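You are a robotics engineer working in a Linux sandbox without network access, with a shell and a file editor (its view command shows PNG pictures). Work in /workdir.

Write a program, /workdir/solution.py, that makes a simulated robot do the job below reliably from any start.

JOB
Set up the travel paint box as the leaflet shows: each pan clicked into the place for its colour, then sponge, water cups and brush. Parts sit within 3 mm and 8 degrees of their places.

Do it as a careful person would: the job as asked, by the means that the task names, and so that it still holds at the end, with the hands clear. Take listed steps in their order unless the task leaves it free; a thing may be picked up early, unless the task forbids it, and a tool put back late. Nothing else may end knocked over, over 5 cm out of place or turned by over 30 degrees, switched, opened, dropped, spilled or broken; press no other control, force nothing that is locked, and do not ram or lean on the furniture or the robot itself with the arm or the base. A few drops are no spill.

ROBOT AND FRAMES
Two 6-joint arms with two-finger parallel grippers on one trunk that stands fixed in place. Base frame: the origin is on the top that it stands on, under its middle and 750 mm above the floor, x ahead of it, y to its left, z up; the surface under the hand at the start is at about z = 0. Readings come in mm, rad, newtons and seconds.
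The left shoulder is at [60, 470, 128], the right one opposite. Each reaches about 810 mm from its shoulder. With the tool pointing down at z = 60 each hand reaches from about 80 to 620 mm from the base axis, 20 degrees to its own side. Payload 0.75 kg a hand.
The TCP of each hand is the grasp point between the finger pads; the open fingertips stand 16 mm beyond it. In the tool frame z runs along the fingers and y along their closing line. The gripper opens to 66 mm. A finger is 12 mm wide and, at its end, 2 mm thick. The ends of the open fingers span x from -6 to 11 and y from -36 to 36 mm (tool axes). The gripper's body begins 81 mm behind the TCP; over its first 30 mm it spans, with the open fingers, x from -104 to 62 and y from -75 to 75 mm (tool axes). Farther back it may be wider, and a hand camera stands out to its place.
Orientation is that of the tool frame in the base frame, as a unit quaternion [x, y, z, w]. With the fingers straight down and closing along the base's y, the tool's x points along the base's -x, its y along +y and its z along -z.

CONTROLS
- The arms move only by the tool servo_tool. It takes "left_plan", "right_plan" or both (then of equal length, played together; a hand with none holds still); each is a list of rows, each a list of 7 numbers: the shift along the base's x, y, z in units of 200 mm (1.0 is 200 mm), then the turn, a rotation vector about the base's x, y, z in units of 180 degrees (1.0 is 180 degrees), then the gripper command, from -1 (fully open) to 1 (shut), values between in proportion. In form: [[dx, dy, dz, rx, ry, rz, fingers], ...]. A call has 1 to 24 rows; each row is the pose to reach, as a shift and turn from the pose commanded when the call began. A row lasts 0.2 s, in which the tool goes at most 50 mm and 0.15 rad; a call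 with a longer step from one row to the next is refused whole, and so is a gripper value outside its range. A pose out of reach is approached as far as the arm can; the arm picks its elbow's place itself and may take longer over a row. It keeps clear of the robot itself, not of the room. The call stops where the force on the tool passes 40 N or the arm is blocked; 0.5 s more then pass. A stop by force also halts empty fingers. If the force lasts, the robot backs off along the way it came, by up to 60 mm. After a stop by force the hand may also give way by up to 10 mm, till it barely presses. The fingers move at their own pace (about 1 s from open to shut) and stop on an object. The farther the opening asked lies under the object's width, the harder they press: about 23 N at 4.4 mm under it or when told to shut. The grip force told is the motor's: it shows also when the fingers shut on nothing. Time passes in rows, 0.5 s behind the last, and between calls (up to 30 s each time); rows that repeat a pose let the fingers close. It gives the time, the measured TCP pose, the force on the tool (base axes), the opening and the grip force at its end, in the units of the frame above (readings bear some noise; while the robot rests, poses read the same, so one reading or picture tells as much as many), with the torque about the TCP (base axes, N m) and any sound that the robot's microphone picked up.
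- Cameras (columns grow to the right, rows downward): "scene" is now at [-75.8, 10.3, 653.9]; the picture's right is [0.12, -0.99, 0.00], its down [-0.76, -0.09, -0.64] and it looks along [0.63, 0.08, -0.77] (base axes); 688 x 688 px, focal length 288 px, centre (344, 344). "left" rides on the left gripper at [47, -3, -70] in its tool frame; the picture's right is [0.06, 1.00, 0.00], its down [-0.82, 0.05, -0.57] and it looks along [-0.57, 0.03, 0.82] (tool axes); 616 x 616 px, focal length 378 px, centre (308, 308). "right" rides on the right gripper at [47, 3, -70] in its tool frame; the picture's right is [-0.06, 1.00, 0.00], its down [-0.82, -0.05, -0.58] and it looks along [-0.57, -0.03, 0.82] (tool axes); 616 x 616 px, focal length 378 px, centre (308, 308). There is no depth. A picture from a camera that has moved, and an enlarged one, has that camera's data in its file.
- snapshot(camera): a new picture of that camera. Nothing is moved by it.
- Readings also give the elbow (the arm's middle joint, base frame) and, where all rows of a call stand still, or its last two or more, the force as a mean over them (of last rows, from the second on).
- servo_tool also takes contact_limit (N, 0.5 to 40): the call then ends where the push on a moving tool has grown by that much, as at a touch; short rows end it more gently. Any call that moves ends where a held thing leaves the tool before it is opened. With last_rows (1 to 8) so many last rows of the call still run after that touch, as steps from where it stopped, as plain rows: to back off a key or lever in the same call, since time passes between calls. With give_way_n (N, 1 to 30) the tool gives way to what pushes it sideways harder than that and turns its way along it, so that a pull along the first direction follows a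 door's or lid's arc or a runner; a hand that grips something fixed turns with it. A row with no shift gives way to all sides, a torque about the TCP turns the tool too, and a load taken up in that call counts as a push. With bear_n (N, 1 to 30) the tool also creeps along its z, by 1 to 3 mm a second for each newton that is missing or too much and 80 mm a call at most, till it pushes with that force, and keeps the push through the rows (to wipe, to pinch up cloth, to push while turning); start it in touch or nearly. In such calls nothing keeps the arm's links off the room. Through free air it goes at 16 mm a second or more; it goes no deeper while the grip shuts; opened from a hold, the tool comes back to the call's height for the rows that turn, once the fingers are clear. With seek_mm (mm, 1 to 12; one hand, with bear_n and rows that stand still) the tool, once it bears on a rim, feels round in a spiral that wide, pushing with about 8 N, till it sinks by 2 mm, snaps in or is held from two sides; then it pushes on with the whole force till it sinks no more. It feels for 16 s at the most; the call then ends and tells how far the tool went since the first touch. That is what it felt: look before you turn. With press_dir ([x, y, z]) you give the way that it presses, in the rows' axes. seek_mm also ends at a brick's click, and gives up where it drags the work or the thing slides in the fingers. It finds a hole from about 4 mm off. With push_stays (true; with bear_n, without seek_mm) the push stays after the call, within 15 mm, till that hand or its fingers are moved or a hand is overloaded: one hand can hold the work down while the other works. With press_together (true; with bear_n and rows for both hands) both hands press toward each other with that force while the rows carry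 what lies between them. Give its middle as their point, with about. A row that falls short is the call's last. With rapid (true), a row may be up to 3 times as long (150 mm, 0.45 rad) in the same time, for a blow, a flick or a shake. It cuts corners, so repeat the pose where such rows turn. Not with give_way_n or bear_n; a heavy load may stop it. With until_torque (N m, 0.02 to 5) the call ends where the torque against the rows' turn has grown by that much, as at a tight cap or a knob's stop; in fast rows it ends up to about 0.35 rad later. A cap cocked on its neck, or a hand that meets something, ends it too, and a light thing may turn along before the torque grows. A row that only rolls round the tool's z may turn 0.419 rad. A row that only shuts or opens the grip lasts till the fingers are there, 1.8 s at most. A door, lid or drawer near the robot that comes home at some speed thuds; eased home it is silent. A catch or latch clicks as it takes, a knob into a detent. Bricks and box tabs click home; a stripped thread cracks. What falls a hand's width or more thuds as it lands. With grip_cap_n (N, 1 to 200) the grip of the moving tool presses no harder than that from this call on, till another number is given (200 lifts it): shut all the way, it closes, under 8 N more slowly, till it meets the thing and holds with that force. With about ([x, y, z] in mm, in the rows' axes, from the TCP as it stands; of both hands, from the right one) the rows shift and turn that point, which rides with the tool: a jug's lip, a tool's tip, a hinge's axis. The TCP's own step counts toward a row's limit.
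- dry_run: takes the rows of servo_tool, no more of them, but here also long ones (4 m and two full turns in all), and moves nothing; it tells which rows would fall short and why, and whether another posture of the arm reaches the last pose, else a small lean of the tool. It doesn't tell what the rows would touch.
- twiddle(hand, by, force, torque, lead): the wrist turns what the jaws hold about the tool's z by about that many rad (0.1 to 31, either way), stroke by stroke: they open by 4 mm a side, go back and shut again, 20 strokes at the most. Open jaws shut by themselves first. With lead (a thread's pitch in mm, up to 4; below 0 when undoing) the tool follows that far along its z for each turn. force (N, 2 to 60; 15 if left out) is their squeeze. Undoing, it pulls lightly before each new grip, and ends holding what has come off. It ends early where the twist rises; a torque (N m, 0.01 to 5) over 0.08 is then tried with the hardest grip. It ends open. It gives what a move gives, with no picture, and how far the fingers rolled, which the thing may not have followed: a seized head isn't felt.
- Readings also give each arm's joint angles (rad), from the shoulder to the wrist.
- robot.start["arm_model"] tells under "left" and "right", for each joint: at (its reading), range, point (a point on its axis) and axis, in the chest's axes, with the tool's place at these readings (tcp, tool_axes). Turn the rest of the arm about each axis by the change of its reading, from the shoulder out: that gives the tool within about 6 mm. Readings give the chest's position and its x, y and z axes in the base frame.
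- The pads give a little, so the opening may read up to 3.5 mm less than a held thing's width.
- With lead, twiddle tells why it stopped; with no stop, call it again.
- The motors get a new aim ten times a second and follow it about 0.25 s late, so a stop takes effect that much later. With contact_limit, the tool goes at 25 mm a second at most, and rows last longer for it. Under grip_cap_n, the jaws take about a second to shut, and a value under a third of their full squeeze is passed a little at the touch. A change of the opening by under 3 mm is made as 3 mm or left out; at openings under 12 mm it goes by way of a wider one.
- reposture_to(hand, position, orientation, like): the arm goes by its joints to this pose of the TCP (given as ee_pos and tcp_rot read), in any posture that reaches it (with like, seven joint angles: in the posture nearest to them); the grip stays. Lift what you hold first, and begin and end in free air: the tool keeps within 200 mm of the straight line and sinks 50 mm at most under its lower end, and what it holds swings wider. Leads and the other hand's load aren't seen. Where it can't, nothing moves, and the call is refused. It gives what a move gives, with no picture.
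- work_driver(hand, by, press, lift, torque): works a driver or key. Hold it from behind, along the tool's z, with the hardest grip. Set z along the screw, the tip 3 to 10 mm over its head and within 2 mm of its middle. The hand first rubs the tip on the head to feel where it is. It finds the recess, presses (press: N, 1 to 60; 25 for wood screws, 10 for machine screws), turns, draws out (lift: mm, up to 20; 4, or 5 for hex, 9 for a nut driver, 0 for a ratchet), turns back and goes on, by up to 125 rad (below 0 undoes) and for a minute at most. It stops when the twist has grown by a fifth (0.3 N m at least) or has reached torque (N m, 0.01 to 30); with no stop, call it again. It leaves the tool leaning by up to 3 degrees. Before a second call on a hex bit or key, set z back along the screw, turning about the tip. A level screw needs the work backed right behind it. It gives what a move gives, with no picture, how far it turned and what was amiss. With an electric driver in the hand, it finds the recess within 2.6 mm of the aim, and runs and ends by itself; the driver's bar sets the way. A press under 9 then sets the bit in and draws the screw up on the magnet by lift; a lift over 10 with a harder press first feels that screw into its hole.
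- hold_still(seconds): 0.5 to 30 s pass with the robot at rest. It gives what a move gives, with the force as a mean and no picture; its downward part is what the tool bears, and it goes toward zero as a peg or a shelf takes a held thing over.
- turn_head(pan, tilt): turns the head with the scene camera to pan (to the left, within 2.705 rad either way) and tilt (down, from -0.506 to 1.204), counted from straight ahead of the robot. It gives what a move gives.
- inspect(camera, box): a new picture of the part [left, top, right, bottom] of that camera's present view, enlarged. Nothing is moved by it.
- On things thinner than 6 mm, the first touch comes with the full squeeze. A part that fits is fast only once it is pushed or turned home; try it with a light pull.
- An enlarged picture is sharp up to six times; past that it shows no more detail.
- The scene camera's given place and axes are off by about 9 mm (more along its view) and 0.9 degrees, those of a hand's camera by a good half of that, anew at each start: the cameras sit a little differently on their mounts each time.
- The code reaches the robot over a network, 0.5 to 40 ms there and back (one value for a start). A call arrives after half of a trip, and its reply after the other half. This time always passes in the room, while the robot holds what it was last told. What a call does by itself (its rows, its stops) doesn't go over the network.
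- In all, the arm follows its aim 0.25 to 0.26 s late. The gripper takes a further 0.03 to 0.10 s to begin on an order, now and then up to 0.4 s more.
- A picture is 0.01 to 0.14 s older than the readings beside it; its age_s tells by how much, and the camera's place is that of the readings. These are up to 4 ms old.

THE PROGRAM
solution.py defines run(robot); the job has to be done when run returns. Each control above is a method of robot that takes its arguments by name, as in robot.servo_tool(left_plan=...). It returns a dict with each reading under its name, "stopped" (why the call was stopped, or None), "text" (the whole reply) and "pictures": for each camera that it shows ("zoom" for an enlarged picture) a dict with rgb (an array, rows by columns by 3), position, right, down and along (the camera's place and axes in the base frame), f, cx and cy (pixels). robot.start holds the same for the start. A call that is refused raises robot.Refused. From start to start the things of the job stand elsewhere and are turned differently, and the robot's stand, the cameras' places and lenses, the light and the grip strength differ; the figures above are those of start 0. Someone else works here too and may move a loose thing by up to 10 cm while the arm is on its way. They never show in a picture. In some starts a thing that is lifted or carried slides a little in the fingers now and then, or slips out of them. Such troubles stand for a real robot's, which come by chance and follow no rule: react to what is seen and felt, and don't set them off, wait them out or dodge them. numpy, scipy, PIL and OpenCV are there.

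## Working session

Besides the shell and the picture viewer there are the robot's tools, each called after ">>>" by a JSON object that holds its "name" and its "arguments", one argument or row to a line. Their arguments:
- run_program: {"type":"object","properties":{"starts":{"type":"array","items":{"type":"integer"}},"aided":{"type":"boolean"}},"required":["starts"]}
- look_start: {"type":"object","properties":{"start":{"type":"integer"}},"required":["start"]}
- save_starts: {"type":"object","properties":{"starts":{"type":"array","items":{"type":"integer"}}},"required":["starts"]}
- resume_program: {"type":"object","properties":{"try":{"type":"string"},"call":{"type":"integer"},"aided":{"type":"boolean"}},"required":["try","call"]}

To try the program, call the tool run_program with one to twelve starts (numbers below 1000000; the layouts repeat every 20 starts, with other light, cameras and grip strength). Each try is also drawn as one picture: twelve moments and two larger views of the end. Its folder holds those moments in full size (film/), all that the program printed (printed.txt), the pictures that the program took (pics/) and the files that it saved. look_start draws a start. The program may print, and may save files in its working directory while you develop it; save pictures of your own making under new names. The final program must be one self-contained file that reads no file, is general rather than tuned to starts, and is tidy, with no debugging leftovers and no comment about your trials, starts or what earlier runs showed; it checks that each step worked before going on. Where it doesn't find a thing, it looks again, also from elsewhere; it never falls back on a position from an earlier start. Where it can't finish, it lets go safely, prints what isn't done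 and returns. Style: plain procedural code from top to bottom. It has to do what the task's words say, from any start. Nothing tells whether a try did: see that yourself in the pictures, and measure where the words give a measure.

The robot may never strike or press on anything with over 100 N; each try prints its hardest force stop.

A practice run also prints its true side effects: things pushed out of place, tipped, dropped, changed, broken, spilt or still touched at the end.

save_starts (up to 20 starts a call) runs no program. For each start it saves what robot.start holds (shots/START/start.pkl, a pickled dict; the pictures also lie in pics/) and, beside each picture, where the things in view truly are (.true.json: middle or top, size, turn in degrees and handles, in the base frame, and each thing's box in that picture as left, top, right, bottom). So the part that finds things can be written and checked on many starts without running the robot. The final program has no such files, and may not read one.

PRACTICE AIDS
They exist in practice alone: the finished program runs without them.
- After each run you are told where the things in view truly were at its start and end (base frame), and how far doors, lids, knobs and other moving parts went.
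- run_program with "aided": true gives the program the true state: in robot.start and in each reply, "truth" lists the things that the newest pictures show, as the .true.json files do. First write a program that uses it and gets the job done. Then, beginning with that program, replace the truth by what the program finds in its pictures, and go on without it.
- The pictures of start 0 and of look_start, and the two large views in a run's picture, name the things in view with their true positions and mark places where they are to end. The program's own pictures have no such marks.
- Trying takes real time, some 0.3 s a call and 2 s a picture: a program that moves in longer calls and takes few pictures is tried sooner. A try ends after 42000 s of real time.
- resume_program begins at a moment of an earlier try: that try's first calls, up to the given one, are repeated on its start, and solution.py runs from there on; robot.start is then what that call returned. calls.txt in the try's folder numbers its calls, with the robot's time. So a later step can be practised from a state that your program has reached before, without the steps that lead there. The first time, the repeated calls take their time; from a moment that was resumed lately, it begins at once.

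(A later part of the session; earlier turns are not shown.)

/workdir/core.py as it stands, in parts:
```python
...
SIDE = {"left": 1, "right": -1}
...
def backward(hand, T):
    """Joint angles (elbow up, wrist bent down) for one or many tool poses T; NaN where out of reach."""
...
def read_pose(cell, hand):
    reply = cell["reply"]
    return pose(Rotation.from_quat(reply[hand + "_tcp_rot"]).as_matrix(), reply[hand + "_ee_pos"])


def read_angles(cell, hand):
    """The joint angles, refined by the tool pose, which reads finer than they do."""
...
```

>>> {"name": "run_program", "arguments": {
  "starts": [154,159,165,157,148,151,158,160,161,163,146,149]
}}

```text
start 154: the program ran to its end; ended at 0 s after 0 calls; force stops 0; side effects: none; picture: runs/029_start154/film.png
truly, at the start (base frame, mm): firm sponge block middle [174.0, 301.0, 8.0], turned 156.0 degrees; small water cup middle [408.0, -171.0, 27.0], turned -23.0 degrees; small water cup middle [260.0, -304.0, 27.0], turned -25.0 degrees; short travel brush middle [466.0, -222.0, 28.0], turned -90.0 degrees; white full pan middle [234.0, -166.0, 19.0], turned -27.0 degrees; yellow full pan middle [335.0, 240.0, 19.0], turned -174.0 degrees; orange full pan middle [526.0, -250.0, 19.0], turned -36.0 degrees; red full pan middle [423.0, 243.0, 19.0], turned 57.0 degrees; pink full pan middle [323.0, 152.0, 19.0], turned -119.0 degrees; purple full pan middle [281.0, -177.0, 19.0], turned 35.0 degrees; blue full pan middle [170.0, 77.0, 6.0], turned -64.0 degrees; teal full pan middle [181.0, -177.0, 13.0], turned 110.0 degrees; green full pan middle [205.0, -257.0, 19.0], turned -5.0 degrees; brown full pan middle [377.0, 295.0, 19.0], turned 85.0 degrees; grey full pan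 middle [199.0, 224.0, 19.0], turned -27.0 degrees; black full pan middle [419.0, -314.0, 19.0], turned 117.0 degrees
truly, at the end (base frame, mm): firm sponge block middle [174.0, 301.0, 8.0], turned 156.0 degrees; small water cup middle [408.0, -171.0, 27.0], turned -23.0 degrees; small water cup middle [260.0, -304.0, 27.0], turned -25.0 degrees; short travel brush middle [466.0, -222.0, 28.0], turned -90.0 degrees; white full pan middle [234.0, -166.0, 19.0], turned -27.0 degrees; yellow full pan middle [335.0, 240.0, 19.0], turned -174.0 degrees; orange full pan middle [526.0, -250.0, 19.0], turned -36.0 degrees; red full pan middle [423.0, 243.0, 19.0], turned 57.0 degrees; pink full pan middle [323.0, 152.0, 19.0], turned -119.0 degrees; purple full pan middle [281.0, -177.0, 19.0], turned 35.0 degrees; blue full pan middle [170.0, 77.0, 6.0], turned -64.0 degrees; teal full pan middle [181.0, -177.0, 13.0], turned 110.0 degrees; green full pan middle [205.0, -257.0, 19.0], turned -5.0 degrees; brown full pan middle [377.0, 295.0, 19.0], turned 85.0 degrees; grey full pan middle [199.0, 224.0, 19.0], turned -27.0 degrees; black full pan middle [419.0, -314.0, 19.0], turned 117.0 degrees
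  r = _umath_linalg.det(a, signature=signature)
rm/_rotation.pyx", line 1159, in scipy.spatial.transform._rotation.Rotation.from_matrix
    u, s, vh = gufunc(a, signature=signature)
               ~~~~~~^^^^^^^^^^^^^^^^^^^^^^^^
    raise LinAlgError("SVD did not converge")
numpy.linalg.LinAlgError: SVD did not converge

calls 0 real 0 cpu 1

start 159: the program ran to its end; ended at 1160 s after 558 calls; force stops 0; side effects: none; picture: runs/029_start159/film.png
truly, at the start (base frame, mm): firm sponge block middle [243.0, 423.0, 8.0], turned 145.0 degrees; small water cup middle [157.0, -90.0, 17.0], turned -87.0 degrees; small water cup middle [264.0, -111.0, 27.0], turned 169.0 degrees; short travel brush middle [466.0, -122.0, 28.0], turned -90.0 degrees; white full pan middle [210.0, -169.0, 19.0], turned -164.0 degrees; yellow full pan middle [181.0, 244.0, 13.0], turned 136.0 degrees; orange full pan middle [326.0, -73.0, 19.0], turned 134.0 degrees; red full pan middle [408.0, 333.0, 19.0], turned -116.0 degrees; pink full pan middle [330.0, 304.0, 19.0], turned 68.0 degrees; purple full pan middle [176.0, 1.0, 6.0], turned -90.0 degrees; blue full pan middle [183.0, 122.0, 13.0], turned 90.0 degrees; teal full pan middle [358.0, -245.0, 10.0], turned 113.0 degrees; green full pan middle [296.0, -235.0, 12.0], turned -8.0 degrees; brown full pan middle [177.0, 338.0, 10.0], turned -176.0 degrees; grey full pan middle [490.0, 335.0, 19.0], turned 74.0 degrees; black full pan middle [226.0, -241.0, 10.0], turned -87.0 degrees
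truly, at the end (base frame, mm): firm sponge block middle [291.0, 186.0, 25.0], turned 90.0 degrees; small water cup middle [265.0, -2.0, 30.0], turned -26.0 degrees; small water cup middle [319.0, -1.0, 30.0], turned 167.0 degrees; short travel brush middle [292.0, 96.0, 30.0], turned -90.0 degrees; white full pan middle [319.0, 153.0, 21.0], turned 90.0 degrees; yellow full pan middle [319.0, 130.0, 21.0], turned 90.0 degrees; orange full pan middle [319.0, 107.0, 21.0], turned -90.0 degrees; red full pan middle [319.0, 84.0, 21.0], turned -90.0 degrees; pink full pan middle [319.0, 61.0, 21.0], turned 90.0 degrees; purple full pan middle [319.0, 39.0, 21.0], turned -90.0 degrees; blue full pan middle [265.0, 153.0, 21.0], turned 90.0 degrees; teal full pan middle [265.0, 130.0, 21.0], turned -91.0 degrees; green full pan middle [265.0, 107.0, 21.0], turned -90.0 degrees; brown full pan middle [265.0, 84.0, 21.0], turned 90.0 degrees; grey full pan middle [265.0, 61.0, 21.0], turned -90.0 degrees; black full pan middle [265.0, 39.0, 21.0], turned 90.0 degrees
The paint box is set up.
calls 548 real 1298 cpu 192

start 165: the program ran to its end; ended at 835 s after 433 calls; force stops 0; side effects: none; picture: runs/029_start165/film.png
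truly, at the start (base frame, mm): firm sponge block middle [452.0, 314.0, 23.0], turned -150.0 degrees; small water cup middle [404.0, -52.0, 27.0], turned -92.0 degrees; small water cup middle [353.0, -189.0, 27.0], turned 68.0 degrees; short travel brush middle [466.0, -122.0, 28.0], turned -90.0 degrees; white full pan middle [237.0, -88.0, 19.0], turned -44.0 degrees; yellow full pan middle [211.0, 289.0, 19.0], turned 79.0 degrees; orange full pan middle [420.0, -233.0, 6.0], turned -101.0 degrees; red full pan middle [341.0, 287.0, 19.0], turned 86.0 degrees; pink full pan middle [178.0, 105.0, 12.0], turned -90.0 degrees; purple full pan middle [383.0, -118.0, 19.0], turned -38.0 degrees; blue full pan middle [199.0, 159.0, 19.0], turned -112.0 degrees; teal full pan middle [521.0, -160.0, 19.0], turned 74.0 degrees; green full pan middle [285.0, -95.0, 19.0], turned -55.0 degrees; brown full pan middle [181.0, 385.0, 6.0], turned -179.0 degrees; grey full pan middle [177.0, 208.0, 12.0], turned 124.0 degrees; black full pan middle [292.0, -227.0, 15.0], turned -26.0 degrees
truly, at the end (base frame, mm): firm sponge block middle [294.0, 186.0, 25.0], turned -90.0 degrees; small water cup middle [267.0, -1.0, 30.0], turned -87.0 degrees; small water cup middle [322.0, -1.0, 30.0], turned 107.0 degrees; short travel brush middle [294.0, 95.0, 30.0], turned -90.0 degrees; white full pan middle [321.0, 153.0, 21.0], turned 91.0 degrees; yellow full pan middle [321.0, 130.0, 21.0], turned 90.0 degrees; orange full pan middle [321.0, 107.0, 21.0], turned -90.0 degrees; red full pan middle [321.0, 84.0, 21.0], turned 91.0 degrees; pink full pan middle [321.0, 62.0, 21.0], turned -90.0 degrees; purple full pan middle [321.0, 39.0, 21.0], turned -90.0 degrees; blue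 full pan middle [267.0, 153.0, 21.0], turned -89.0 degrees; teal full pan middle [267.0, 130.0, 21.0], turned 90.0 degrees; green full pan middle [267.0, 107.0, 21.0], turned 90.0 degrees; brown full pan middle [267.0, 84.0, 21.0], turned 90.0 degrees; grey full pan middle [267.0, 62.0, 21.0], turned 90.0 degrees; black full pan middle [267.0, 39.0, 21.0], turned 90.0 degrees
The paint box is set up.
calls 424 real 960 cpu 85

start 157: the program ran to its end; ended at 1023 s after 502 calls; force stops 0; side effects: none; picture: runs/029_start157/film.png
truly, at the start (base frame, mm): firm sponge block middle [356.0, 375.0, 23.0], turned 166.0 degrees; small water cup middle [379.0, -123.0, 27.0], turned -142.0 degrees; small water cup middle [202.0, -180.0, 27.0], turned 78.0 degrees; short travel brush middle [466.0, -122.0, 28.0], turned -90.0 degrees; white full pan middle [259.0, -73.0, 19.0], turned 172.0 degrees; yellow full pan middle [170.0, 276.0, 10.0], turned -150.0 degrees; orange full pan middle [310.0, -142.0, 19.0], turned -162.0 degrees; red full pan middle [408.0, 346.0, 19.0], turned -57.0 degrees; pink full pan middle [506.0, 333.0, 19.0], turned -135.0 degrees; purple full pan middle [551.0, -184.0, 19.0], turned -141.0 degrees; blue full pan middle [411.0, 406.0, 15.0], turned -41.0 degrees; teal full pan middle [421.0, -213.0, 19.0], turned 93.0 degrees; green full pan middle [184.0, 91.0, 14.0], turned -89.0 degrees; brown full pan middle [214.0, 327.0, 19.0], turned -178.0 degrees; grey full pan middle [179.0, 177.0, 13.0], turned -114.0 degrees; black full pan middle [292.0, -206.0, 19.0], turned -37.0 degrees
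truly, at the end (base frame, mm): firm sponge block middle [291.0, 185.0, 25.0], turned -90.0 degrees; small water cup middle [318.0, -3.0, 30.0], turned -115.0 degrees; small water cup middle [264.0, -3.0, 30.0], turned 54.0 degrees; short travel brush middle [291.0, 93.0, 30.0], turned -90.0 degrees; white full pan middle [318.0, 151.0, 21.0], turned -90.0 degrees; yellow full pan middle [318.0, 129.0, 21.0], turned 90.0 degrees; orange full pan middle [318.0, 106.0, 21.0], turned 90.0 degrees; red full pan middle [318.0, 83.0, 21.0], turned -90.0 degrees; pink full pan middle [318.0, 60.0, 21.0], turned 90.0 degrees; purple full pan middle [318.0, 37.0, 21.0], turned -90.0 degrees; blue full pan middle [264.0, 151.0, 21.0], turned -90.0 degrees; teal full pan middle [264.0, 129.0, 21.0], turned -90.0 degrees; green full pan middle [264.0, 106.0, 21.0], turned -90.0 degrees; brown full pan middle [264.0, 83.0, 21.0], turned -90.0 degrees; grey full pan middle [264.0, 60.0, 21.0], turned -90.0 degrees; black full pan middle [264.0, 37.0, 21.0], turned 90.0 degrees
The paint box is set up.
calls 496 real 1240 cpu 164

start 148: the program ran to its end; ended at 937 s after 462 calls; force stops 0; side effects: none; picture: runs/029_start148/film.png
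truly, at the start (base frame, mm): firm sponge block middle [169.0, 204.0, 8.0], turned -167.0 degrees; small water cup middle [406.0, -255.0, 27.0], turned -61.0 degrees; small water cup middle [535.0, -299.0, 27.0], turned -126.0 degrees; short travel brush middle [467.0, -222.0, 28.0], turned -90.0 degrees; white full pan middle [268.0, -197.0, 19.0], turned -123.0 degrees; yellow full pan middle [387.0, 154.0, 19.0], turned 161.0 degrees; orange full pan middle [379.0, -328.0, 14.0], turned -180.0 degrees; red full pan middle [307.0, 259.0, 19.0], turned -165.0 degrees; pink full pan middle [181.0, 315.0, 6.0], turned 148.0 degrees; purple full pan middle [330.0, -209.0, 19.0], turned 15.0 degrees; blue full pan middle [389.0, 296.0, 19.0], turned -174.0 degrees; teal full pan middle [183.0, -330.0, 6.0], turned -135.0 degrees; green full pan middle [200.0, -245.0, 19.0], turned -36.0 degrees; brown full pan middle [479.0, 227.0, 19.0], turned 18.0 degrees; grey full pan middle [466.0, 278.0, 19.0], turned 152.0 degrees; black full pan middle [206.0, -173.0, 19.0], turned -105.0 degrees
truly, at the end (base frame, mm): firm sponge block middle [291.0, 86.0, 25.0], turned 90.0 degrees; small water cup middle [318.0, -102.0, 30.0], turned -49.0 degrees; small water cup middle [264.0, -101.0, 30.0], turned -35.0 degrees; short travel brush middle [291.0, -7.0, 30.0], turned -90.0 degrees; white full pan middle [318.0, 52.0, 21.0], turned 89.0 degrees; yellow full pan middle [318.0, 29.0, 21.0], turned 90.0 degrees; orange full pan middle [318.0, 6.0, 21.0], turned -90.0 degrees; red full pan middle [318.0, -16.0, 21.0], turned 89.0 degrees; pink full pan middle [318.0, -39.0, 21.0], turned -90.0 degrees; purple full pan middle [318.0, -62.0, 21.0], turned -90.0 degrees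; blue full pan middle [264.0, 52.0, 21.0], turned 90.0 degrees; teal full pan middle [264.0, 29.0, 21.0], turned 90.0 degrees; green full pan middle [264.0, 6.0, 21.0], turned -90.0 degrees; brown full pan middle [264.0, -16.0, 21.0], turned -90.0 degrees; grey full pan middle [264.0, -39.0, 21.0], turned 90.0 degrees; black full pan middle [264.0, -62.0, 21.0], turned -90.0 degrees
The paint box is set up.
calls 458 real 1039 cpu 96

start 151: the program ran to its end; ended at 950 s after 469 calls; force stops 0; side effects: none; picture: runs/029_start151/film.png
truly, at the start (base frame, mm): firm sponge block middle [465.0, 263.0, 23.0], turned -40.0 degrees; small water cup middle [353.0, -77.0, 27.0], turned 71.0 degrees; small water cup middle [419.0, -146.0, 27.0], turned -14.0 degrees; short travel brush middle [466.0, -122.0, 28.0], turned -90.0 degrees; white full pan middle [503.0, -167.0, 19.0], turned -70.0 degrees; yellow full pan middle [208.0, 295.0, 19.0], turned -133.0 degrees; orange full pan middle [207.0, -203.0, 19.0], turned -103.0 degrees; red full pan middle [266.0, 372.0, 19.0], turned 2.0 degrees; pink full pan middle [170.0, 374.0, 10.0], turned 32.0 degrees; purple full pan middle [194.0, -90.0, 19.0], turned -81.0 degrees; blue full pan middle [461.0, 345.0, 19.0], turned 5.0 degrees; teal full pan middle [275.0, -137.0, 19.0], turned 85.0 degrees; green full pan middle [318.0, -202.0, 19.0], turned 178.0 degrees; brown full pan middle [410.0, 412.0, 6.0], turned 80.0 degrees; grey full pan middle [417.0, 330.0, 19.0], turned -178.0 degrees; black full pan middle [433.0, -232.0, 12.0], turned 0.0 degrees
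truly, at the end (base frame, mm): firm sponge block middle [292.0, 186.0, 25.0], turned 90.0 degrees; small water cup middle [320.0, -2.0, 30.0], turned 89.0 degrees; small water cup middle [265.0, -1.0, 30.0], turned 75.0 degrees; short travel brush middle [292.0, 94.0, 30.0], turned -90.0 degrees; white full pan middle [320.0, 152.0, 21.0], turned 90.0 degrees; yellow full pan middle [320.0, 130.0, 21.0], turned -90.0 degrees; orange full pan middle [320.0, 107.0, 21.0], turned 90.0 degrees; red full pan middle [320.0, 84.0, 21.0], turned 90.0 degrees; pink full pan middle [320.0, 61.0, 21.0], turned -90.0 degrees; purple full pan middle [320.0, 38.0, 21.0], turned 90.0 degrees; blue full pan middle [266.0, 152.0, 21.0], turned 90.0 degrees; teal full pan middle [266.0, 130.0, 21.0], turned -90.0 degrees; green full pan middle [266.0, 107.0, 21.0], turned 90.0 degrees; brown full pan middle [266.0, 84.0, 21.0], turned -90.0 degrees; grey full pan middle [266.0, 61.0, 21.0], turned 90.0 degrees; black full pan middle [266.0, 38.0, 21.0], turned 90.0 degrees
The paint box is set up.
calls 461 real 1019 cpu 99

start 158: the program ran to its end; ended at 1095 s after 556 calls; force stops 0; side effects: none; picture: runs/029_start158/film.png
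truly, at the start (base frame, mm): firm sponge block middle [461.0, 330.0, 23.0], turned -66.0 degrees; small water cup middle [378.0, -70.0, 27.0], turned -169.0 degrees; small water cup middle [414.0, -209.0, 27.0], turned -79.0 degrees; short travel brush middle [466.0, -122.0, 28.0], turned -90.0 degrees; white full pan middle [169.0, -17.0, 10.0], turned 17.0 degrees; yellow full pan middle [222.0, 383.0, 19.0], turned 28.0 degrees; orange full pan middle [220.0, -104.0, 19.0], turned -83.0 degrees; red full pan middle [296.0, 318.0, 19.0], turned 39.0 degrees; pink full pan middle [425.0, 278.0, 19.0], turned 114.0 degrees; purple full pan middle [302.0, -65.0, 19.0], turned -165.0 degrees; blue full pan middle [304.0, 239.0, 19.0], turned 80.0 degrees; teal full pan middle [196.0, -60.0, 19.0], turned 62.0 degrees; green full pan middle [162.0, 72.0, 6.0], turned 5.0 degrees; brown full pan middle [185.0, 293.0, 15.0], turned 72.0 degrees; grey full pan middle [194.0, 190.0, 19.0], turned -89.0 degrees; black full pan middle [196.0, -235.0, 10.0], turned 74.0 degrees
truly, at the end (base frame, mm): firm sponge block middle [293.0, 186.0, 25.0], turned 90.0 degrees; small water cup middle [265.0, -2.0, 30.0], turned -136.0 degrees; small water cup middle [318.0, -1.0, 30.0], turned -38.0 degrees; short travel brush middle [292.0, 94.0, 30.0], turned -90.0 degrees; white full pan middle [319.0, 152.0, 21.0], turned -91.0 degrees; yellow full pan middle [319.0, 129.0, 21.0], turned 90.0 degrees; orange full pan middle [319.0, 107.0, 21.0], turned -90.0 degrees; red full pan middle [319.0, 84.0, 21.0], turned 90.0 degrees; pink full pan middle [319.0, 61.0, 21.0], turned 90.0 degrees; purple full pan middle [319.0, 38.0, 21.0], turned -91.0 degrees; blue full pan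 middle [265.0, 152.0, 21.0], turned 90.0 degrees; teal full pan middle [265.0, 130.0, 21.0], turned 90.0 degrees; green full pan middle [265.0, 107.0, 21.0], turned -91.0 degrees; brown full pan middle [265.0, 84.0, 21.0], turned 90.0 degrees; grey full pan middle [265.0, 61.0, 21.0], turned -90.0 degrees; black full pan middle [265.0, 38.0, 21.0], turned 90.0 degrees
The paint box is set up.
calls 546 real 1295 cpu 188

start 160: the program ran to its end; ended at 1219 s after 612 calls; force stops 0; side effects: none; picture: runs/029_start160/film.png
truly, at the start (base frame, mm): firm sponge block middle [478.0, 361.0, 23.0], turned -134.0 degrees; small water cup middle [397.0, -95.0, 27.0], turned -90.0 degrees; small water cup middle [196.0, -210.0, 27.0], turned 40.0 degrees; short travel brush middle [466.0, -122.0, 28.0], turned -90.0 degrees; white full pan middle [413.0, -153.0, 19.0], turned 179.0 degrees; yellow full pan middle [156.0, 171.0, 6.0], turned -30.0 degrees; orange full pan middle [365.0, -231.0, 13.0], turned 178.0 degrees; red full pan middle [197.0, 406.0, 15.0], turned -22.0 degrees; pink full pan middle [403.0, 359.0, 19.0], turned 30.0 degrees; purple full pan middle [368.0, -176.0, 19.0], turned 17.0 degrees; blue full pan middle [180.0, 72.0, 13.0], turned -122.0 degrees; teal full pan middle [273.0, -126.0, 19.0], turned -126.0 degrees; green full pan middle [199.0, 2.0, 19.0], turned 93.0 degrees; brown full pan middle [446.0, 279.0, 19.0], turned -13.0 degrees; grey full pan middle [355.0, 390.0, 19.0], turned 37.0 degrees; black full pan middle [249.0, -230.0, 13.0], turned 0.0 degrees
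truly, at the end (base frame, mm): firm sponge block middle [294.0, 186.0, 25.0], turned -90.0 degrees; small water cup middle [267.0, -3.0, 30.0], turned -93.0 degrees; small water cup middle [321.0, -1.0, 30.0], turned 46.0 degrees; short travel brush middle [294.0, 94.0, 30.0], turned -90.0 degrees; white full pan middle [321.0, 152.0, 21.0], turned -89.0 degrees; yellow full pan middle [321.0, 129.0, 21.0], turned 90.0 degrees; orange full pan middle [321.0, 107.0, 21.0], turned 90.0 degrees; red full pan middle [321.0, 84.0, 21.0], turned -90.0 degrees; pink full pan middle [321.0, 61.0, 21.0], turned -90.0 degrees; purple full pan middle [321.0, 38.0, 21.0], turned 91.0 degrees; blue full pan middle [267.0, 152.0, 21.0], turned 91.0 degrees; teal full pan middle [267.0, 129.0, 21.0], turned 90.0 degrees; green full pan middle [267.0, 106.0, 21.0], turned 90.0 degrees; brown full pan middle [267.0, 84.0, 21.0], turned 90.0 degrees; grey full pan middle [267.0, 61.0, 21.0], turned -90.0 degrees; black full pan middle [267.0, 38.0, 21.0], turned 91.0 degrees
The paint box is set up.
calls 605 real 1457 cpu 180

start 161: the program ran to its end; ended at 988 s after 486 calls; force stops 0; side effects: none; picture: runs/029_start161/film.png
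truly, at the start (base frame, mm): firm sponge block middle [180.0, 164.0, 19.0], turned 136.0 degrees; small water cup middle [175.0, -149.0, 20.0], turned 74.0 degrees; small water cup middle [261.0, -45.0, 27.0], turned 55.0 degrees; short travel brush middle [466.0, -72.0, 28.0], turned -90.0 degrees; white full pan middle [207.0, -18.0, 19.0], turned 122.0 degrees; yellow full pan middle [416.0, 430.0, 19.0], turned 104.0 degrees; orange full pan middle [420.0, -74.0, 19.0], turned 79.0 degrees; red full pan middle [370.0, 462.0, 6.0], turned 96.0 degrees; pink full pan middle [166.0, 367.0, 10.0], turned -33.0 degrees; purple full pan middle [277.0, -108.0, 19.0], turned -83.0 degrees; blue full pan middle [281.0, 304.0, 19.0], turned 22.0 degrees; teal full pan middle [233.0, -167.0, 19.0], turned 26.0 degrees; green full pan middle [393.0, -30.0, 19.0], turned -102.0 degrees; brown full pan middle [467.0, 411.0, 19.0], turned -21.0 degrees; grey full pan middle [287.0, 464.0, 12.0], turned -1.0 degrees; black full pan middle [207.0, -77.0, 19.0], turned 162.0 degrees
truly, at the end (base frame, mm): firm sponge block middle [292.0, 235.0, 25.0], turned -90.0 degrees; small water cup middle [319.0, 48.0, 30.0], turned -38.0 degrees; small water cup middle [265.0, 47.0, 30.0], turned 74.0 degrees; short travel brush middle [293.0, 145.0, 30.0], turned -90.0 degrees; white full pan middle [320.0, 201.0, 21.0], turned 90.0 degrees; yellow full pan middle [320.0, 179.0, 21.0], turned 90.0 degrees; orange full pan middle [320.0, 156.0, 21.0], turned -90.0 degrees; red full pan middle [320.0, 133.0, 21.0], turned -90.0 degrees; pink full pan middle [320.0, 110.0, 21.0], turned 90.0 degrees; purple full pan middle [319.0, 87.0, 21.0], turned -90.0 degrees; blue full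 pan middle [266.0, 202.0, 21.0], turned -90.0 degrees; teal full pan middle [266.0, 179.0, 21.0], turned -90.0 degrees; green full pan middle [266.0, 156.0, 21.0], turned 89.0 degrees; brown full pan middle [266.0, 133.0, 21.0], turned -90.0 degrees; grey full pan middle [266.0, 110.0, 21.0], turned -90.0 degrees; black full pan middle [265.0, 88.0, 21.0], turned 89.0 degrees
The paint box is set up.
calls 480 real 1156 cpu 156

start 163: the program ran to its end; ended at 1007 s after 509 calls; force stops 0; side effects: none; picture: runs/029_start163/film.png
truly, at the start (base frame, mm): firm sponge block middle [427.0, 371.0, 23.0], turned -112.0 degrees; small water cup middle [393.0, -164.0, 27.0], turned -127.0 degrees; small water cup middle [157.0, -140.0, 17.0], turned 88.0 degrees; short travel brush middle [466.0, -122.0, 28.0], turned -90.0 degrees; white full pan middle [548.0, -150.0, 19.0], turned -114.0 degrees; yellow full pan middle [229.0, 279.0, 19.0], turned -90.0 degrees; orange full pan middle [268.0, -184.0, 19.0], turned -153.0 degrees; red full pan middle [340.0, 413.0, 6.0], turned 79.0 degrees; pink full pan middle [327.0, 294.0, 19.0], turned -125.0 degrees; purple full pan middle [171.0, 21.0, 10.0], turned 76.0 degrees; blue full pan middle [468.0, 230.0, 19.0], turned 175.0 degrees; teal full pan middle [208.0, -30.0, 19.0], turned 5.0 degrees; green full pan middle [204.0, -87.0, 19.0], turned -118.0 degrees; brown full pan middle [375.0, 268.0, 19.0], turned -6.0 degrees; grey full pan middle [208.0, 406.0, 16.0], turned 23.0 degrees; black full pan middle [305.0, -85.0, 19.0], turned -141.0 degrees
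truly, at the end (base frame, mm): firm sponge block middle [293.0, 185.0, 25.0], turned -90.0 degrees; small water cup middle [322.0, -1.0, 30.0], turned -87.0 degrees; small water cup middle [267.0, -2.0, 30.0], turned -170.0 degrees; short travel brush middle [293.0, 95.0, 30.0], turned -89.0 degrees; white full pan middle [320.0, 153.0, 21.0], turned -90.0 degrees; yellow full pan middle [320.0, 130.0, 21.0], turned -90.0 degrees; orange full pan middle [320.0, 107.0, 21.0], turned -89.0 degrees; red full pan middle [320.0, 84.0, 21.0], turned -90.0 degrees; pink full pan middle [321.0, 61.0, 21.0], turned 90.0 degrees; purple full pan middle [321.0, 39.0, 21.0], turned 91.0 degrees; blue full pan middle [266.0, 152.0, 21.0], turned -90.0 degrees; teal full pan middle [266.0, 130.0, 21.0], turned -89.0 degrees; green full pan middle [266.0, 107.0, 21.0], turned 91.0 degrees; brown full pan middle [266.0, 84.0, 21.0], turned 90.0 degrees; grey full pan middle [267.0, 61.0, 21.0], turned 90.0 degrees; black full pan middle [267.0, 38.0, 21.0], turned -90.0 degrees
The paint box is set up.
calls 505 real 1162 cpu 115

start 146: the program ran to its end; ended at 1029 s after 497 calls; force stops 0; side effects: none; picture: runs/029_start146/film.png
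truly, at the start (base frame, mm): firm sponge block middle [471.0, 359.0, 23.0], turned -134.0 degrees; small water cup middle [427.0, -146.0, 27.0], turned 95.0 degrees; small water cup middle [245.0, -126.0, 27.0], turned -49.0 degrees; short travel brush middle [466.0, -122.0, 28.0], turned -90.0 degrees; white full pan middle [413.0, -213.0, 19.0], turned 132.0 degrees; yellow full pan middle [303.0, 239.0, 19.0], turned -105.0 degrees; orange full pan middle [346.0, -146.0, 19.0], turned -139.0 degrees; red full pan middle [389.0, 422.0, 10.0], turned 141.0 degrees; pink full pan middle [179.0, 120.0, 10.0], turned -167.0 degrees; purple full pan middle [193.0, 6.0, 19.0], turned 97.0 degrees; blue full pan middle [237.0, 327.0, 19.0], turned -38.0 degrees; teal full pan middle [554.0, -165.0, 19.0], turned 110.0 degrees; green full pan middle [338.0, -234.0, 12.0], turned -3.0 degrees; brown full pan middle [302.0, 368.0, 19.0], turned 11.0 degrees; grey full pan middle [358.0, 322.0, 19.0], turned -108.0 degrees; black full pan middle [326.0, -97.0, 19.0], turned 112.0 degrees
truly, at the end (base frame, mm): firm sponge block middle [292.0, 185.0, 25.0], turned -90.0 degrees; small water cup middle [319.0, -2.0, 30.0], turned 120.0 degrees; small water cup middle [265.0, -2.0, 30.0], turned -71.0 degrees; short travel brush middle [291.0, 94.0, 30.0], turned -90.0 degrees; white full pan middle [319.0, 152.0, 21.0], turned 89.0 degrees; yellow full pan middle [319.0, 129.0, 21.0], turned -90.0 degrees; orange full pan middle [319.0, 106.0, 21.0], turned 90.0 degrees; red full pan middle [319.0, 84.0, 21.0], turned 90.0 degrees; pink full pan middle [319.0, 61.0, 21.0], turned 90.0 degrees; purple full pan middle [319.0, 38.0, 21.0], turned 90.0 degrees; blue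 full pan middle [265.0, 152.0, 21.0], turned -90.0 degrees; teal full pan middle [265.0, 129.0, 21.0], turned 90.0 degrees; green full pan middle [265.0, 107.0, 21.0], turned -90.0 degrees; brown full pan middle [265.0, 84.0, 21.0], turned 90.0 degrees; grey full pan middle [265.0, 61.0, 21.0], turned 90.0 degrees; black full pan middle [265.0, 38.0, 21.0], turned -90.0 degrees
The paint box is set up.
calls 495 real 1167 cpu 151

start 149: the program ran to its end; ended at 930 s after 467 calls; force stops 0; side effects: none; picture: runs/029_start149/film.png
truly, at the start (base frame, mm): firm sponge block middle [467.0, 221.0, 23.0], turned 135.0 degrees; small water cup middle [425.0, -182.0, 27.0], turned -173.0 degrees; small water cup middle [196.0, -231.0, 27.0], turned -56.0 degrees; short travel brush middle [466.0, -222.0, 28.0], turned -90.0 degrees; white full pan middle [257.0, -239.0, 19.0], turned -98.0 degrees; yellow full pan middle [331.0, 176.0, 19.0], turned -175.0 degrees; orange full pan middle [201.0, -31.0, 19.0], turned 163.0 degrees; red full pan middle [173.0, 297.0, 10.0], turned 175.0 degrees; pink full pan middle [302.0, 294.0, 19.0], turned 38.0 degrees; purple full pan middle [220.0, -178.0, 19.0], turned -27.0 degrees; blue full pan middle [420.0, 152.0, 19.0], turned -59.0 degrees; teal full pan middle [429.0, -268.0, 19.0], turned -99.0 degrees; green full pan middle [406.0, -310.0, 19.0], turned 106.0 degrees; brown full pan middle [208.0, 233.0, 19.0], turned 177.0 degrees; grey full pan middle [450.0, 286.0, 19.0], turned -165.0 degrees; black full pan middle [361.0, -202.0, 19.0], turned 91.0 degrees
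truly, at the end (base frame, mm): firm sponge block middle [291.0, 85.0, 25.0], turned 90.0 degrees; small water cup middle [264.0, -102.0, 30.0], turned -162.0 degrees; small water cup middle [319.0, -102.0, 30.0], turned -55.0 degrees; short travel brush middle [292.0, -6.0, 30.0], turned -90.0 degrees; white full pan middle [319.0, 52.0, 21.0], turned 90.0 degrees; yellow full pan middle [319.0, 29.0, 21.0], turned -90.0 degrees; orange full pan middle [319.0, 6.0, 21.0], turned 90.0 degrees; red full pan middle [319.0, -16.0, 21.0], turned 90.0 degrees; pink full pan middle [319.0, -39.0, 21.0], turned 90.0 degrees; purple full pan middle [319.0, -62.0, 21.0], turned -90.0 degrees; blue full pan middle [265.0, 52.0, 21.0], turned -90.0 degrees; teal full pan middle [265.0, 29.0, 21.0], turned 90.0 degrees; green full pan middle [265.0, 6.0, 21.0], turned 90.0 degrees; brown full pan middle [265.0, -16.0, 21.0], turned -90.0 degrees; grey full pan middle [265.0, -39.0, 21.0], turned 89.0 degrees; black full pan middle [265.0, -62.0, 21.0], turned 90.0 degrees
The paint box is set up.
calls 465 real 1007 cpu 93
```

```bash
cd /workdir && cat runs/029_start154/trace.txt | head -40; ls runs/029_start154 runs/029_start154/pics; python summ.py 029
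```

```text
Traceback (most recent call last):
  File "solution.py", line 1896, in run
    try: _run(robot)
         ~~~~^^^^^^^
  File "solution.py", line 1808, in run
    if get_ready(cell):
       ~~~~~~~~~^^^^^^
  File "solution.py", line 1851, in g
    r=f(*a,**k); after(r,before,time.process_time()-t,*a,**k); return r
  File "solution.py", line 1781, in get_ready
    move_to(cell, hand, [parking_pose(hand)], 40)
    ~~~~~~~^^^^^^^^^^^^^^^^^^^^^^^^^^^^^^^^^^^^^^
  File "solution.py", line 1851, in g
    r=f(*a,**k); after(r,before,time.process_time()-t,*a,**k); return r
  File "solution.py", line 635, in move_to
    return follow(cell, hand, [q for a, b in zip(stations, stations[1:]) for q in straight(hand, a, b, pace)])
  File "solution.py", line 622, in follow
    if not play(cell, hand, aims, hold=3):
           ~~~~^^^^^^^^^^^^^^^^^^^^^^^^^^
  File "solution.py", line 581, in play
    step = difference(forward(hand, b)[0], forward(hand, a)[0])
  File "solution.py", line 61, in difference
    return np.r_[A[:3, 3] - B[:3, 3], turn_vector(A[:3, :3] @ B[:3, :3].T)]
                                      ~~~~~~~~~~~^^^^^^^^^^^^^^^^^^^^^^^^^
  File "solution.py", line 31, in turn_vector
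    return Rotation.from_matrix(R).as_rotvec()
           ~~~~~~~~~~~~~~~~~~~~^^^
  File "scipy/spatial/transform/_rotation.pyx", line 1159, in scipy.spatial.transform._rotation.Rotation.from_matrix
numpy.linalg.LinAlgError: SVD did not converge

runs/029_start154:
film
film.png
log.pkl
pics
printed.txt
solution.py
trace.txt

runs/029_start154/pics:
000_left.json
000_left.png
000_right.json
000_right.png
000_scene.json
000_scene.png
===== runs/029_start146 The paint box is set up. | calls 495 real 1167 cpu 151
   red True picks=2 lowers=3 pics ['37']
   pink True picks=3 lowers=4 pics ['50']
   white True picks=2 lowers=3 pics ['67']
   grey True picks=1 pickfail=1 lowers=2 notthere=1 search=1 pics ['90']
   green True picks=2 lowers=3 pics ['104']
===== runs/029_start148 The paint box is set up. | calls 458 real 1039 cpu 96
   orange True picks=2 lowers=3 pics ['52']
   sponge True picks=2 lowers=3 pics ['96']
===== runs/029_start149 The paint box is set up. | calls 465 real 1007 cpu 93
   red True picks=3 lowers=4 pics ['35']
   green True picks=1 lowers=4 pics ['88']
   == CHECK clicks 12 loose 3 unseated=1 pics ['109']
===== runs/029_start151 The paint box is set up. | calls 461 real 1019 cpu 99
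   pink True picks=2 lowers=3 pics ['47']
   white True picks=2 lowers=3 pics ['60']
   brown True picks=1 lowers=4 pics ['73']
   END     raise LinAlgError("SVD did not converge")
   END numpy.linalg.LinAlgError: SVD did not converge
===== runs/029_start157 The paint box is set up. | calls 496 real 1240 cpu 164
   purple True picks=2 lowers=3 pics ['32']
   yellow True picks=3 lowers=4 pics ['45']
   pink True picks=2 lowers=2 search=1 stop=2 lowfail=1 pics ['56']
   green True picks=2 pickfail=1 lowers=3 pics ['101']
===== runs/029_start158 The paint box is set up. | calls 546 real 1295 cpu 188
   red True picks=1 pickfail=2 lowers=2 notthere=1 search=1 pics ['37']
   white True picks=3 lowers=6 spot=2 lowfail=2 pics ['67']
   black True picks=3 lowers=4 pics ['80']
   green True picks=4 lowers=5 pics ['106']
   brush True picks=2 lowers=4 unseated=3 pics ['143']
===== runs/029_start159 The paint box is set up. | calls 548 real 1298 cpu 192
   white True picks=2 pickfail=1 lowers=3 notthere=1 search=1 pics ['57']
   black True picks=2 lowers=3 pics ['73']
   brown True picks=3 lowers=4 pics ['81']
   teal True picks=2 lowers=3 pics ['92']
   green True picks=2 lowers=3 pics ['105']
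   sponge True picks=2 lowers=3 pics ['119']
   front cup True picks=2 lowers=3 noticed=1 pics ['133']
   brush True picks=1 pickfail=1 lowers=2 notthere=1 search=1 pics ['141']
===== runs/029_start160 The paint box is set up. | calls 605 real 1457 cpu 180
   purple True picks=2 lowers=7 clickfail=1 unseated=3 pics ['32']
   yellow True picks=3 lowers=4 notthere=1 search=1 denied=1 pics ['51']
   orange True picks=2 lowers=3 pics ['75']
   white True picks=2 lowers=3 pics ['83']
   black True picks=3 pickfail=1 lowers=10 clickfail=1 spot=1 unseated=2 lowfail=1 pics ['91']
   teal True picks=2 lowers=7 clickfail=1 unseated=3 pics ['115']
   back cup True picks=1 lowers=2 heldnone=2 pics ['153']
   front cup True picks=1 lowers=2 heldnone=2 pics ['157']
===== runs/029_start161 The paint box is set up. | calls 480 real 1156 cpu 156
   pink True picks=3 lowers=4 pics ['57']
   orange True picks=1 pickfail=1 lowers=2 notthere=1 search=1 pics ['68']
   brush True picks=1 pickfail=1 lowers=2 unseated=2 pics ['135']
   == CHECK clicks 12 loose 0 unseated=1 pics []
===== runs/029_start163 The paint box is set up. | calls 505 real 1162 cpu 115
   purple True picks=3 lowers=4 pics ['32']
   orange True picks=2 lowers=5 spot=1 lowfail=1 pics ['58']
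   white True picks=2 lowers=3 pics ['68']
   grey True picks=2 lowers=3 pics ['91']
   front cup True picks=2 lowers=4 spot=1 lowfail=1 pics ['121']
===== runs/029_start165 The paint box is set up. | calls 424 real 960 cpu 85
   brown True picks=2 lowers=3 denied=4 pics ['67']
```

>>> {"name": "save_starts", "arguments": {
  "starts": [154]
}}

```text
shots/154: start.pkl, pics/000_scene.true.json, pics/000_right.true.json, pics/000_left.true.json
```

```bash
cd /workdir && cat > t_start.py <<'EOF'
import pickle,glob,numpy as np
from core import *
np.set_printoptions(linewidth=200,suppress=True,precision=2)
for f in sorted(glob.glob('shots/*/start.pkl'),key=lambda s:int(s.split('/')[1])):
    s=pickle.load(open(f,'rb')); cell={'reply':s}
    o=[]
    for h in SIDE:
        T=read_pose(cell,h); q=read_angles(cell,h); b=backward(h,T)
        far=np.linalg.norm(T[:3,3]-199.8*T[:3,2]-(60,470*SIDE[h],128))
        o.append('%s p%s far %.0f dq %.3f q%s'%(h[0],T[:3,3].round(),far,np.abs(q-b).max(),q))
    print(f.split('/')[1],*o)
EOF
python t_start.py
```

```text
0 l p[348.  70. 221.] far 576 dq 0.000 q[ 0.95  0.53  0.83 -0.    1.8   0.95] r p[ 305. -180.  256.] far 503 dq 0.000 q[ 0.87  0.08  1.38 -0.    1.69  0.87]
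1 l p[337. 110. 221.] far 543 dq 0.000 q[0.91 0.35 1.12 0.   1.69 0.91] r p[ 328. -132.  222.] far 524 dq 0.000 q[0.9  0.26 1.25 0.   1.64 0.9 ]
2 l p[338. 108. 259.] far 566 dq 0.000 q[0.92 0.39 0.93 0.   1.84 0.91] r p[ 318. -157.  222.] far 503 dq 0.000 q[0.88 0.16 1.38 0.   1.61 0.89]
3 l p[325. 141. 222.] far 516 dq 0.000 q[ 0.89  0.22  1.3  -0.    1.63  0.89] r p[ 266. -116.  278.] far 540 dq 0.000 q[1.04 0.2  1.14 0.   1.81 1.04]
4 l p[337. 109. 222.] far 543 dq 0.000 q[0.92 0.35 1.11 0.   1.69 0.92] r p[ 306. -179.  276.] far 518 dq 0.000 q[0.87 0.1  1.29 0.   1.77 0.87]
5 l p[350.  58. 221.] far 585 dq 0.000 q[ 0.96  0.59  0.72 -0.    1.84  0.96] r p[ 365. -204.  222.] far 501 dq 0.000 q[0.72 0.16 1.39 0.   1.61 0.71]
6 l p[331. 126. 221.] far 529 dq 0.000 q[0.9  0.29 1.21 0.   1.66 0.9 ] r p[ 317. -157.  222.] far 503 dq 0.000 q[ 0.88  0.16  1.38 -0.    1.61  0.88]
7 l p[316. 162. 291.] far 543 dq 0.000 q[ 0.88  0.19  1.12 -0.    1.85  0.88] r p[ 332. -121.  222.] far 533 dq 0.000 q[ 0.91  0.3   1.19 -0.    1.66  0.91]
8 l p[396. 470. 204.] far 436 dq 0.000 q[ 0.   -0.07  1.73 -0.    1.49  0.  ] r p[ 292. -364.  342.] far 487 dq 0.000 q[ 0.43 -0.27  1.47 -0.    1.95  0.43]
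9 l p[348.  65. 221.] far 579 dq 0.000 q[ 0.95  0.55  0.79 -0.    1.81  0.95] r p[ 349. -316.  275.] far 478 dq 0.000 q[ 0.49 -0.09  1.52 -0.    1.72  0.49]
10 l p[341.  98. 221.] far 553 dq 0.000 q[0.92 0.4  1.04 0.   1.72 0.92] r p[ 301. -187.  274.] far 509 dq 0.000 q[ 0.87  0.06  1.35 -0.    1.74  0.87]
11 l p[345.  84. 220.] far 564 dq 0.000 q[ 0.94  0.46  0.94 -0.    1.75  0.94] r p[ 336. -250.  275.] far 496 dq 0.000 q[ 0.67 -0.    1.42 -0.    1.74  0.67]
12 l p[282.  70. 269.] far 572 dq 0.000 q[1.06 0.41 0.87 0.   1.88 1.06] r p[ 301. -185.  265.] far 504 dq 0.000 q[0.87 0.06 1.37 0.   1.72 0.86]
13 l p[328. 133. 246.] far 537 dq 0.000 q[ 0.9   0.27  1.16 -0.    1.73  0.9 ] r p[ 363. -208.  222.] far 498 dq 0.000 q[ 0.71  0.15  1.41 -0.    1.6   0.71]
14 l p[395. 471. 204.] far 436 dq 0.000 q[-0.   -0.07  1.73 -0.    1.49 -0.  ] r p[ 370. -426.  307.] far 492 dq 0.000 q[ 0.14 -0.12  1.44  0.    1.82  0.14]
15 l p[344.  88. 221.] far 561 dq 0.000 q[0.93 0.44 0.97 0.   1.74 0.93] r p[ 326. -139.  275.] far 550 dq 0.000 q[ 0.89  0.26  1.06 -0.    1.82  0.89]
16 l p[290.   1. 220.] far 601 dq 0.000 q[1.12 0.74 0.45 0.   1.96 1.11] r p[ 309. -282.  273.] far 467 dq 0.000 q[ 0.65 -0.14  1.58  0.    1.71  0.64]
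17 l p[323. 145. 222.] far 513 dq 0.000 q[ 0.89  0.21  1.32 -0.    1.63  0.89] r p[ 368. -199.  222.] far 507 dq 0.000 q[0.72 0.18 1.36 0.   1.61 0.72]
18 l p[337. 110. 258.] far 563 dq 0.000 q[ 0.92  0.38  0.95 -0.    1.83  0.91] r p[275. -91. 271.] far 557 dq 0.000 q[ 1.05  0.31  1.01 -0.    1.84  1.05]
19 l p[344.  86. 257.] far 582 dq 0.000 q[ 0.93  0.5   0.75 -0.    1.9   0.93] r p[ 310. -171.  266.] far 517 dq 0.000 q[0.87 0.12 1.3  0.   1.74 0.87]
154 l p[290.  20. 257.] far 606 dq nan q[ 1.1   0.8   0.2  -0.    2.16  1.1 ] r p[ 282. -309.  318.] far 478 dq 0.000 q[ 0.63 -0.23  1.52 -0.    1.87  0.63]
```

View /workdir/runs/029_start154/pics/000_scene.png

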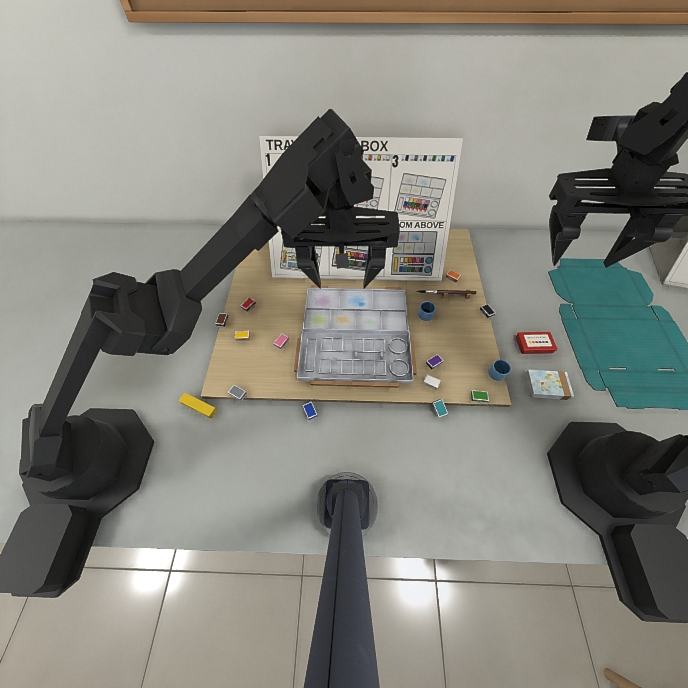

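>>> {"name": "save_starts", "arguments": {
  "starts": [1000,1001,1002,1003,1004,1005,1006,1007,1008,1009,1010,1011,1012,1013,1014,1015,1016,1017,1018,1019]
}}

```text
shots/1000: start.pkl, pics/000_scene.true.json, pics/000_right.true.json, pics/000_left.true.json
shots/1001: start.pkl, pics/000_scene.true.json, pics/000_right.true.json, pics/000_left.true.json
shots/1002: start.pkl, pics/000_scene.true.json, pics/000_right.true.json, pics/000_left.true.json
shots/1003: start.pkl, pics/000_scene.true.json, pics/000_right.true.json, pics/000_left.true.json
shots/1004: start.pkl, pics/000_scene.true.json, pics/000_right.true.json, pics/000_left.true.json
shots/1005: start.pkl, pics/000_scene.true.json, pics/000_right.true.json, pics/000_left.true.json
shots/1006: start.pkl, pics/000_scene.true.json, pics/000_right.true.json, pics/000_left.true.json
shots/1007: start.pkl, pics/000_scene.true.json, pics/000_right.true.json, pics/000_left.true.json
shots/1008: start.pkl, pics/000_scene.true.json, pics/000_right.true.json, pics/000_left.true.json
shots/1009: start.pkl, pics/000_scene.true.json, pics/000_right.true.json, pics/000_left.true.json
shots/1010: start.pkl, pics/000_scene.true.json, pics/000_right.true.json, pics/000_left.true.json
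shots/1011: start.pkl, pics/000_scene.true.json, pics/000_right.true.json, pics/000_left.true.json
shots/1012: start.pkl, pics/000_scene.true.json, pics/000_right.true.json, pics/000_left.true.json
shots/1013: start.pkl, pics/000_scene.true.json, pics/000_right.true.json, pics/000_left.true.json
shots/1014: start.pkl, pics/000_scene.true.json, pics/000_right.true.json, pics/000_left.true.json
shots/1015: start.pkl, pics/000_scene.true.json, pics/000_right.true.json, pics/000_left.true.json
shots/1016: start.pkl, pics/000_scene.true.json, pics/000_right.true.json, pics/000_left.true.json
shots/1017: start.pkl, pics/000_scene.true.json, pics/000_right.true.json, pics/000_left.true.json
shots/1018: start.pkl, pics/000_scene.true.json, pics/000_right.true.json, pics/000_left.true.json
shots/1019: start.pkl, pics/000_scene.true.json, pics/000_right.true.json, pics/000_left.true.json
```

>>> {"name": "save_starts", "arguments": {
  "starts": [2008,2028,2048,2068,2088,2014,2034,2054,2074,2094,2016,2036,2056,2076,2096,2009,2029,2049,2069,2089]
}}

```text
shots/2008: start.pkl, pics/000_scene.true.json, pics/000_right.true.json, pics/000_left.true.json
shots/2028: start.pkl, pics/000_scene.true.json, pics/000_right.true.json, pics/000_left.true.json
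shots/2048: start.pkl, pics/000_scene.true.json, pics/000_right.true.json, pics/000_left.true.json
shots/2068: start.pkl, pics/000_scene.true.json, pics/000_right.true.json, pics/000_left.true.json
shots/2088: start.pkl, pics/000_scene.true.json, pics/000_right.true.json, pics/000_left.true.json
shots/2014: start.pkl, pics/000_scene.true.json, pics/000_right.true.json, pics/000_left.true.json
shots/2034: start.pkl, pics/000_scene.true.json, pics/000_right.true.json, pics/000_left.true.json
shots/2054: start.pkl, pics/000_scene.true.json, pics/000_right.true.json, pics/000_left.true.json
shots/2074: start.pkl, pics/000_scene.true.json, pics/000_right.true.json, pics/000_left.true.json
shots/2094: start.pkl, pics/000_scene.true.json, pics/000_right.true.json, pics/000_left.true.json
shots/2016: start.pkl, pics/000_scene.true.json, pics/000_right.true.json, pics/000_left.true.json
shots/2036: start.pkl, pics/000_scene.true.json, pics/000_right.true.json, pics/000_left.true.json
shots/2056: start.pkl, pics/000_scene.true.json, pics/000_right.true.json, pics/000_left.true.json
shots/2076: start.pkl, pics/000_scene.true.json, pics/000_right.true.json, pics/000_left.true.json
shots/2096: start.pkl, pics/000_scene.true.json, pics/000_right.true.json, pics/000_left.true.json
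shots/2009: start.pkl, pics/000_scene.true.json, pics/000_right.true.json, pics/000_left.true.json
shots/2029: start.pkl, pics/000_scene.true.json, pics/000_right.true.json, pics/000_left.true.json
shots/2049: start.pkl, pics/000_scene.true.json, pics/000_right.true.json, pics/000_left.true.json
shots/2069: start.pkl, pics/000_scene.true.json, pics/000_right.true.json, pics/000_left.true.json
shots/2089: start.pkl, pics/000_scene.true.json, pics/000_right.true.json, pics/000_left.true.json
```

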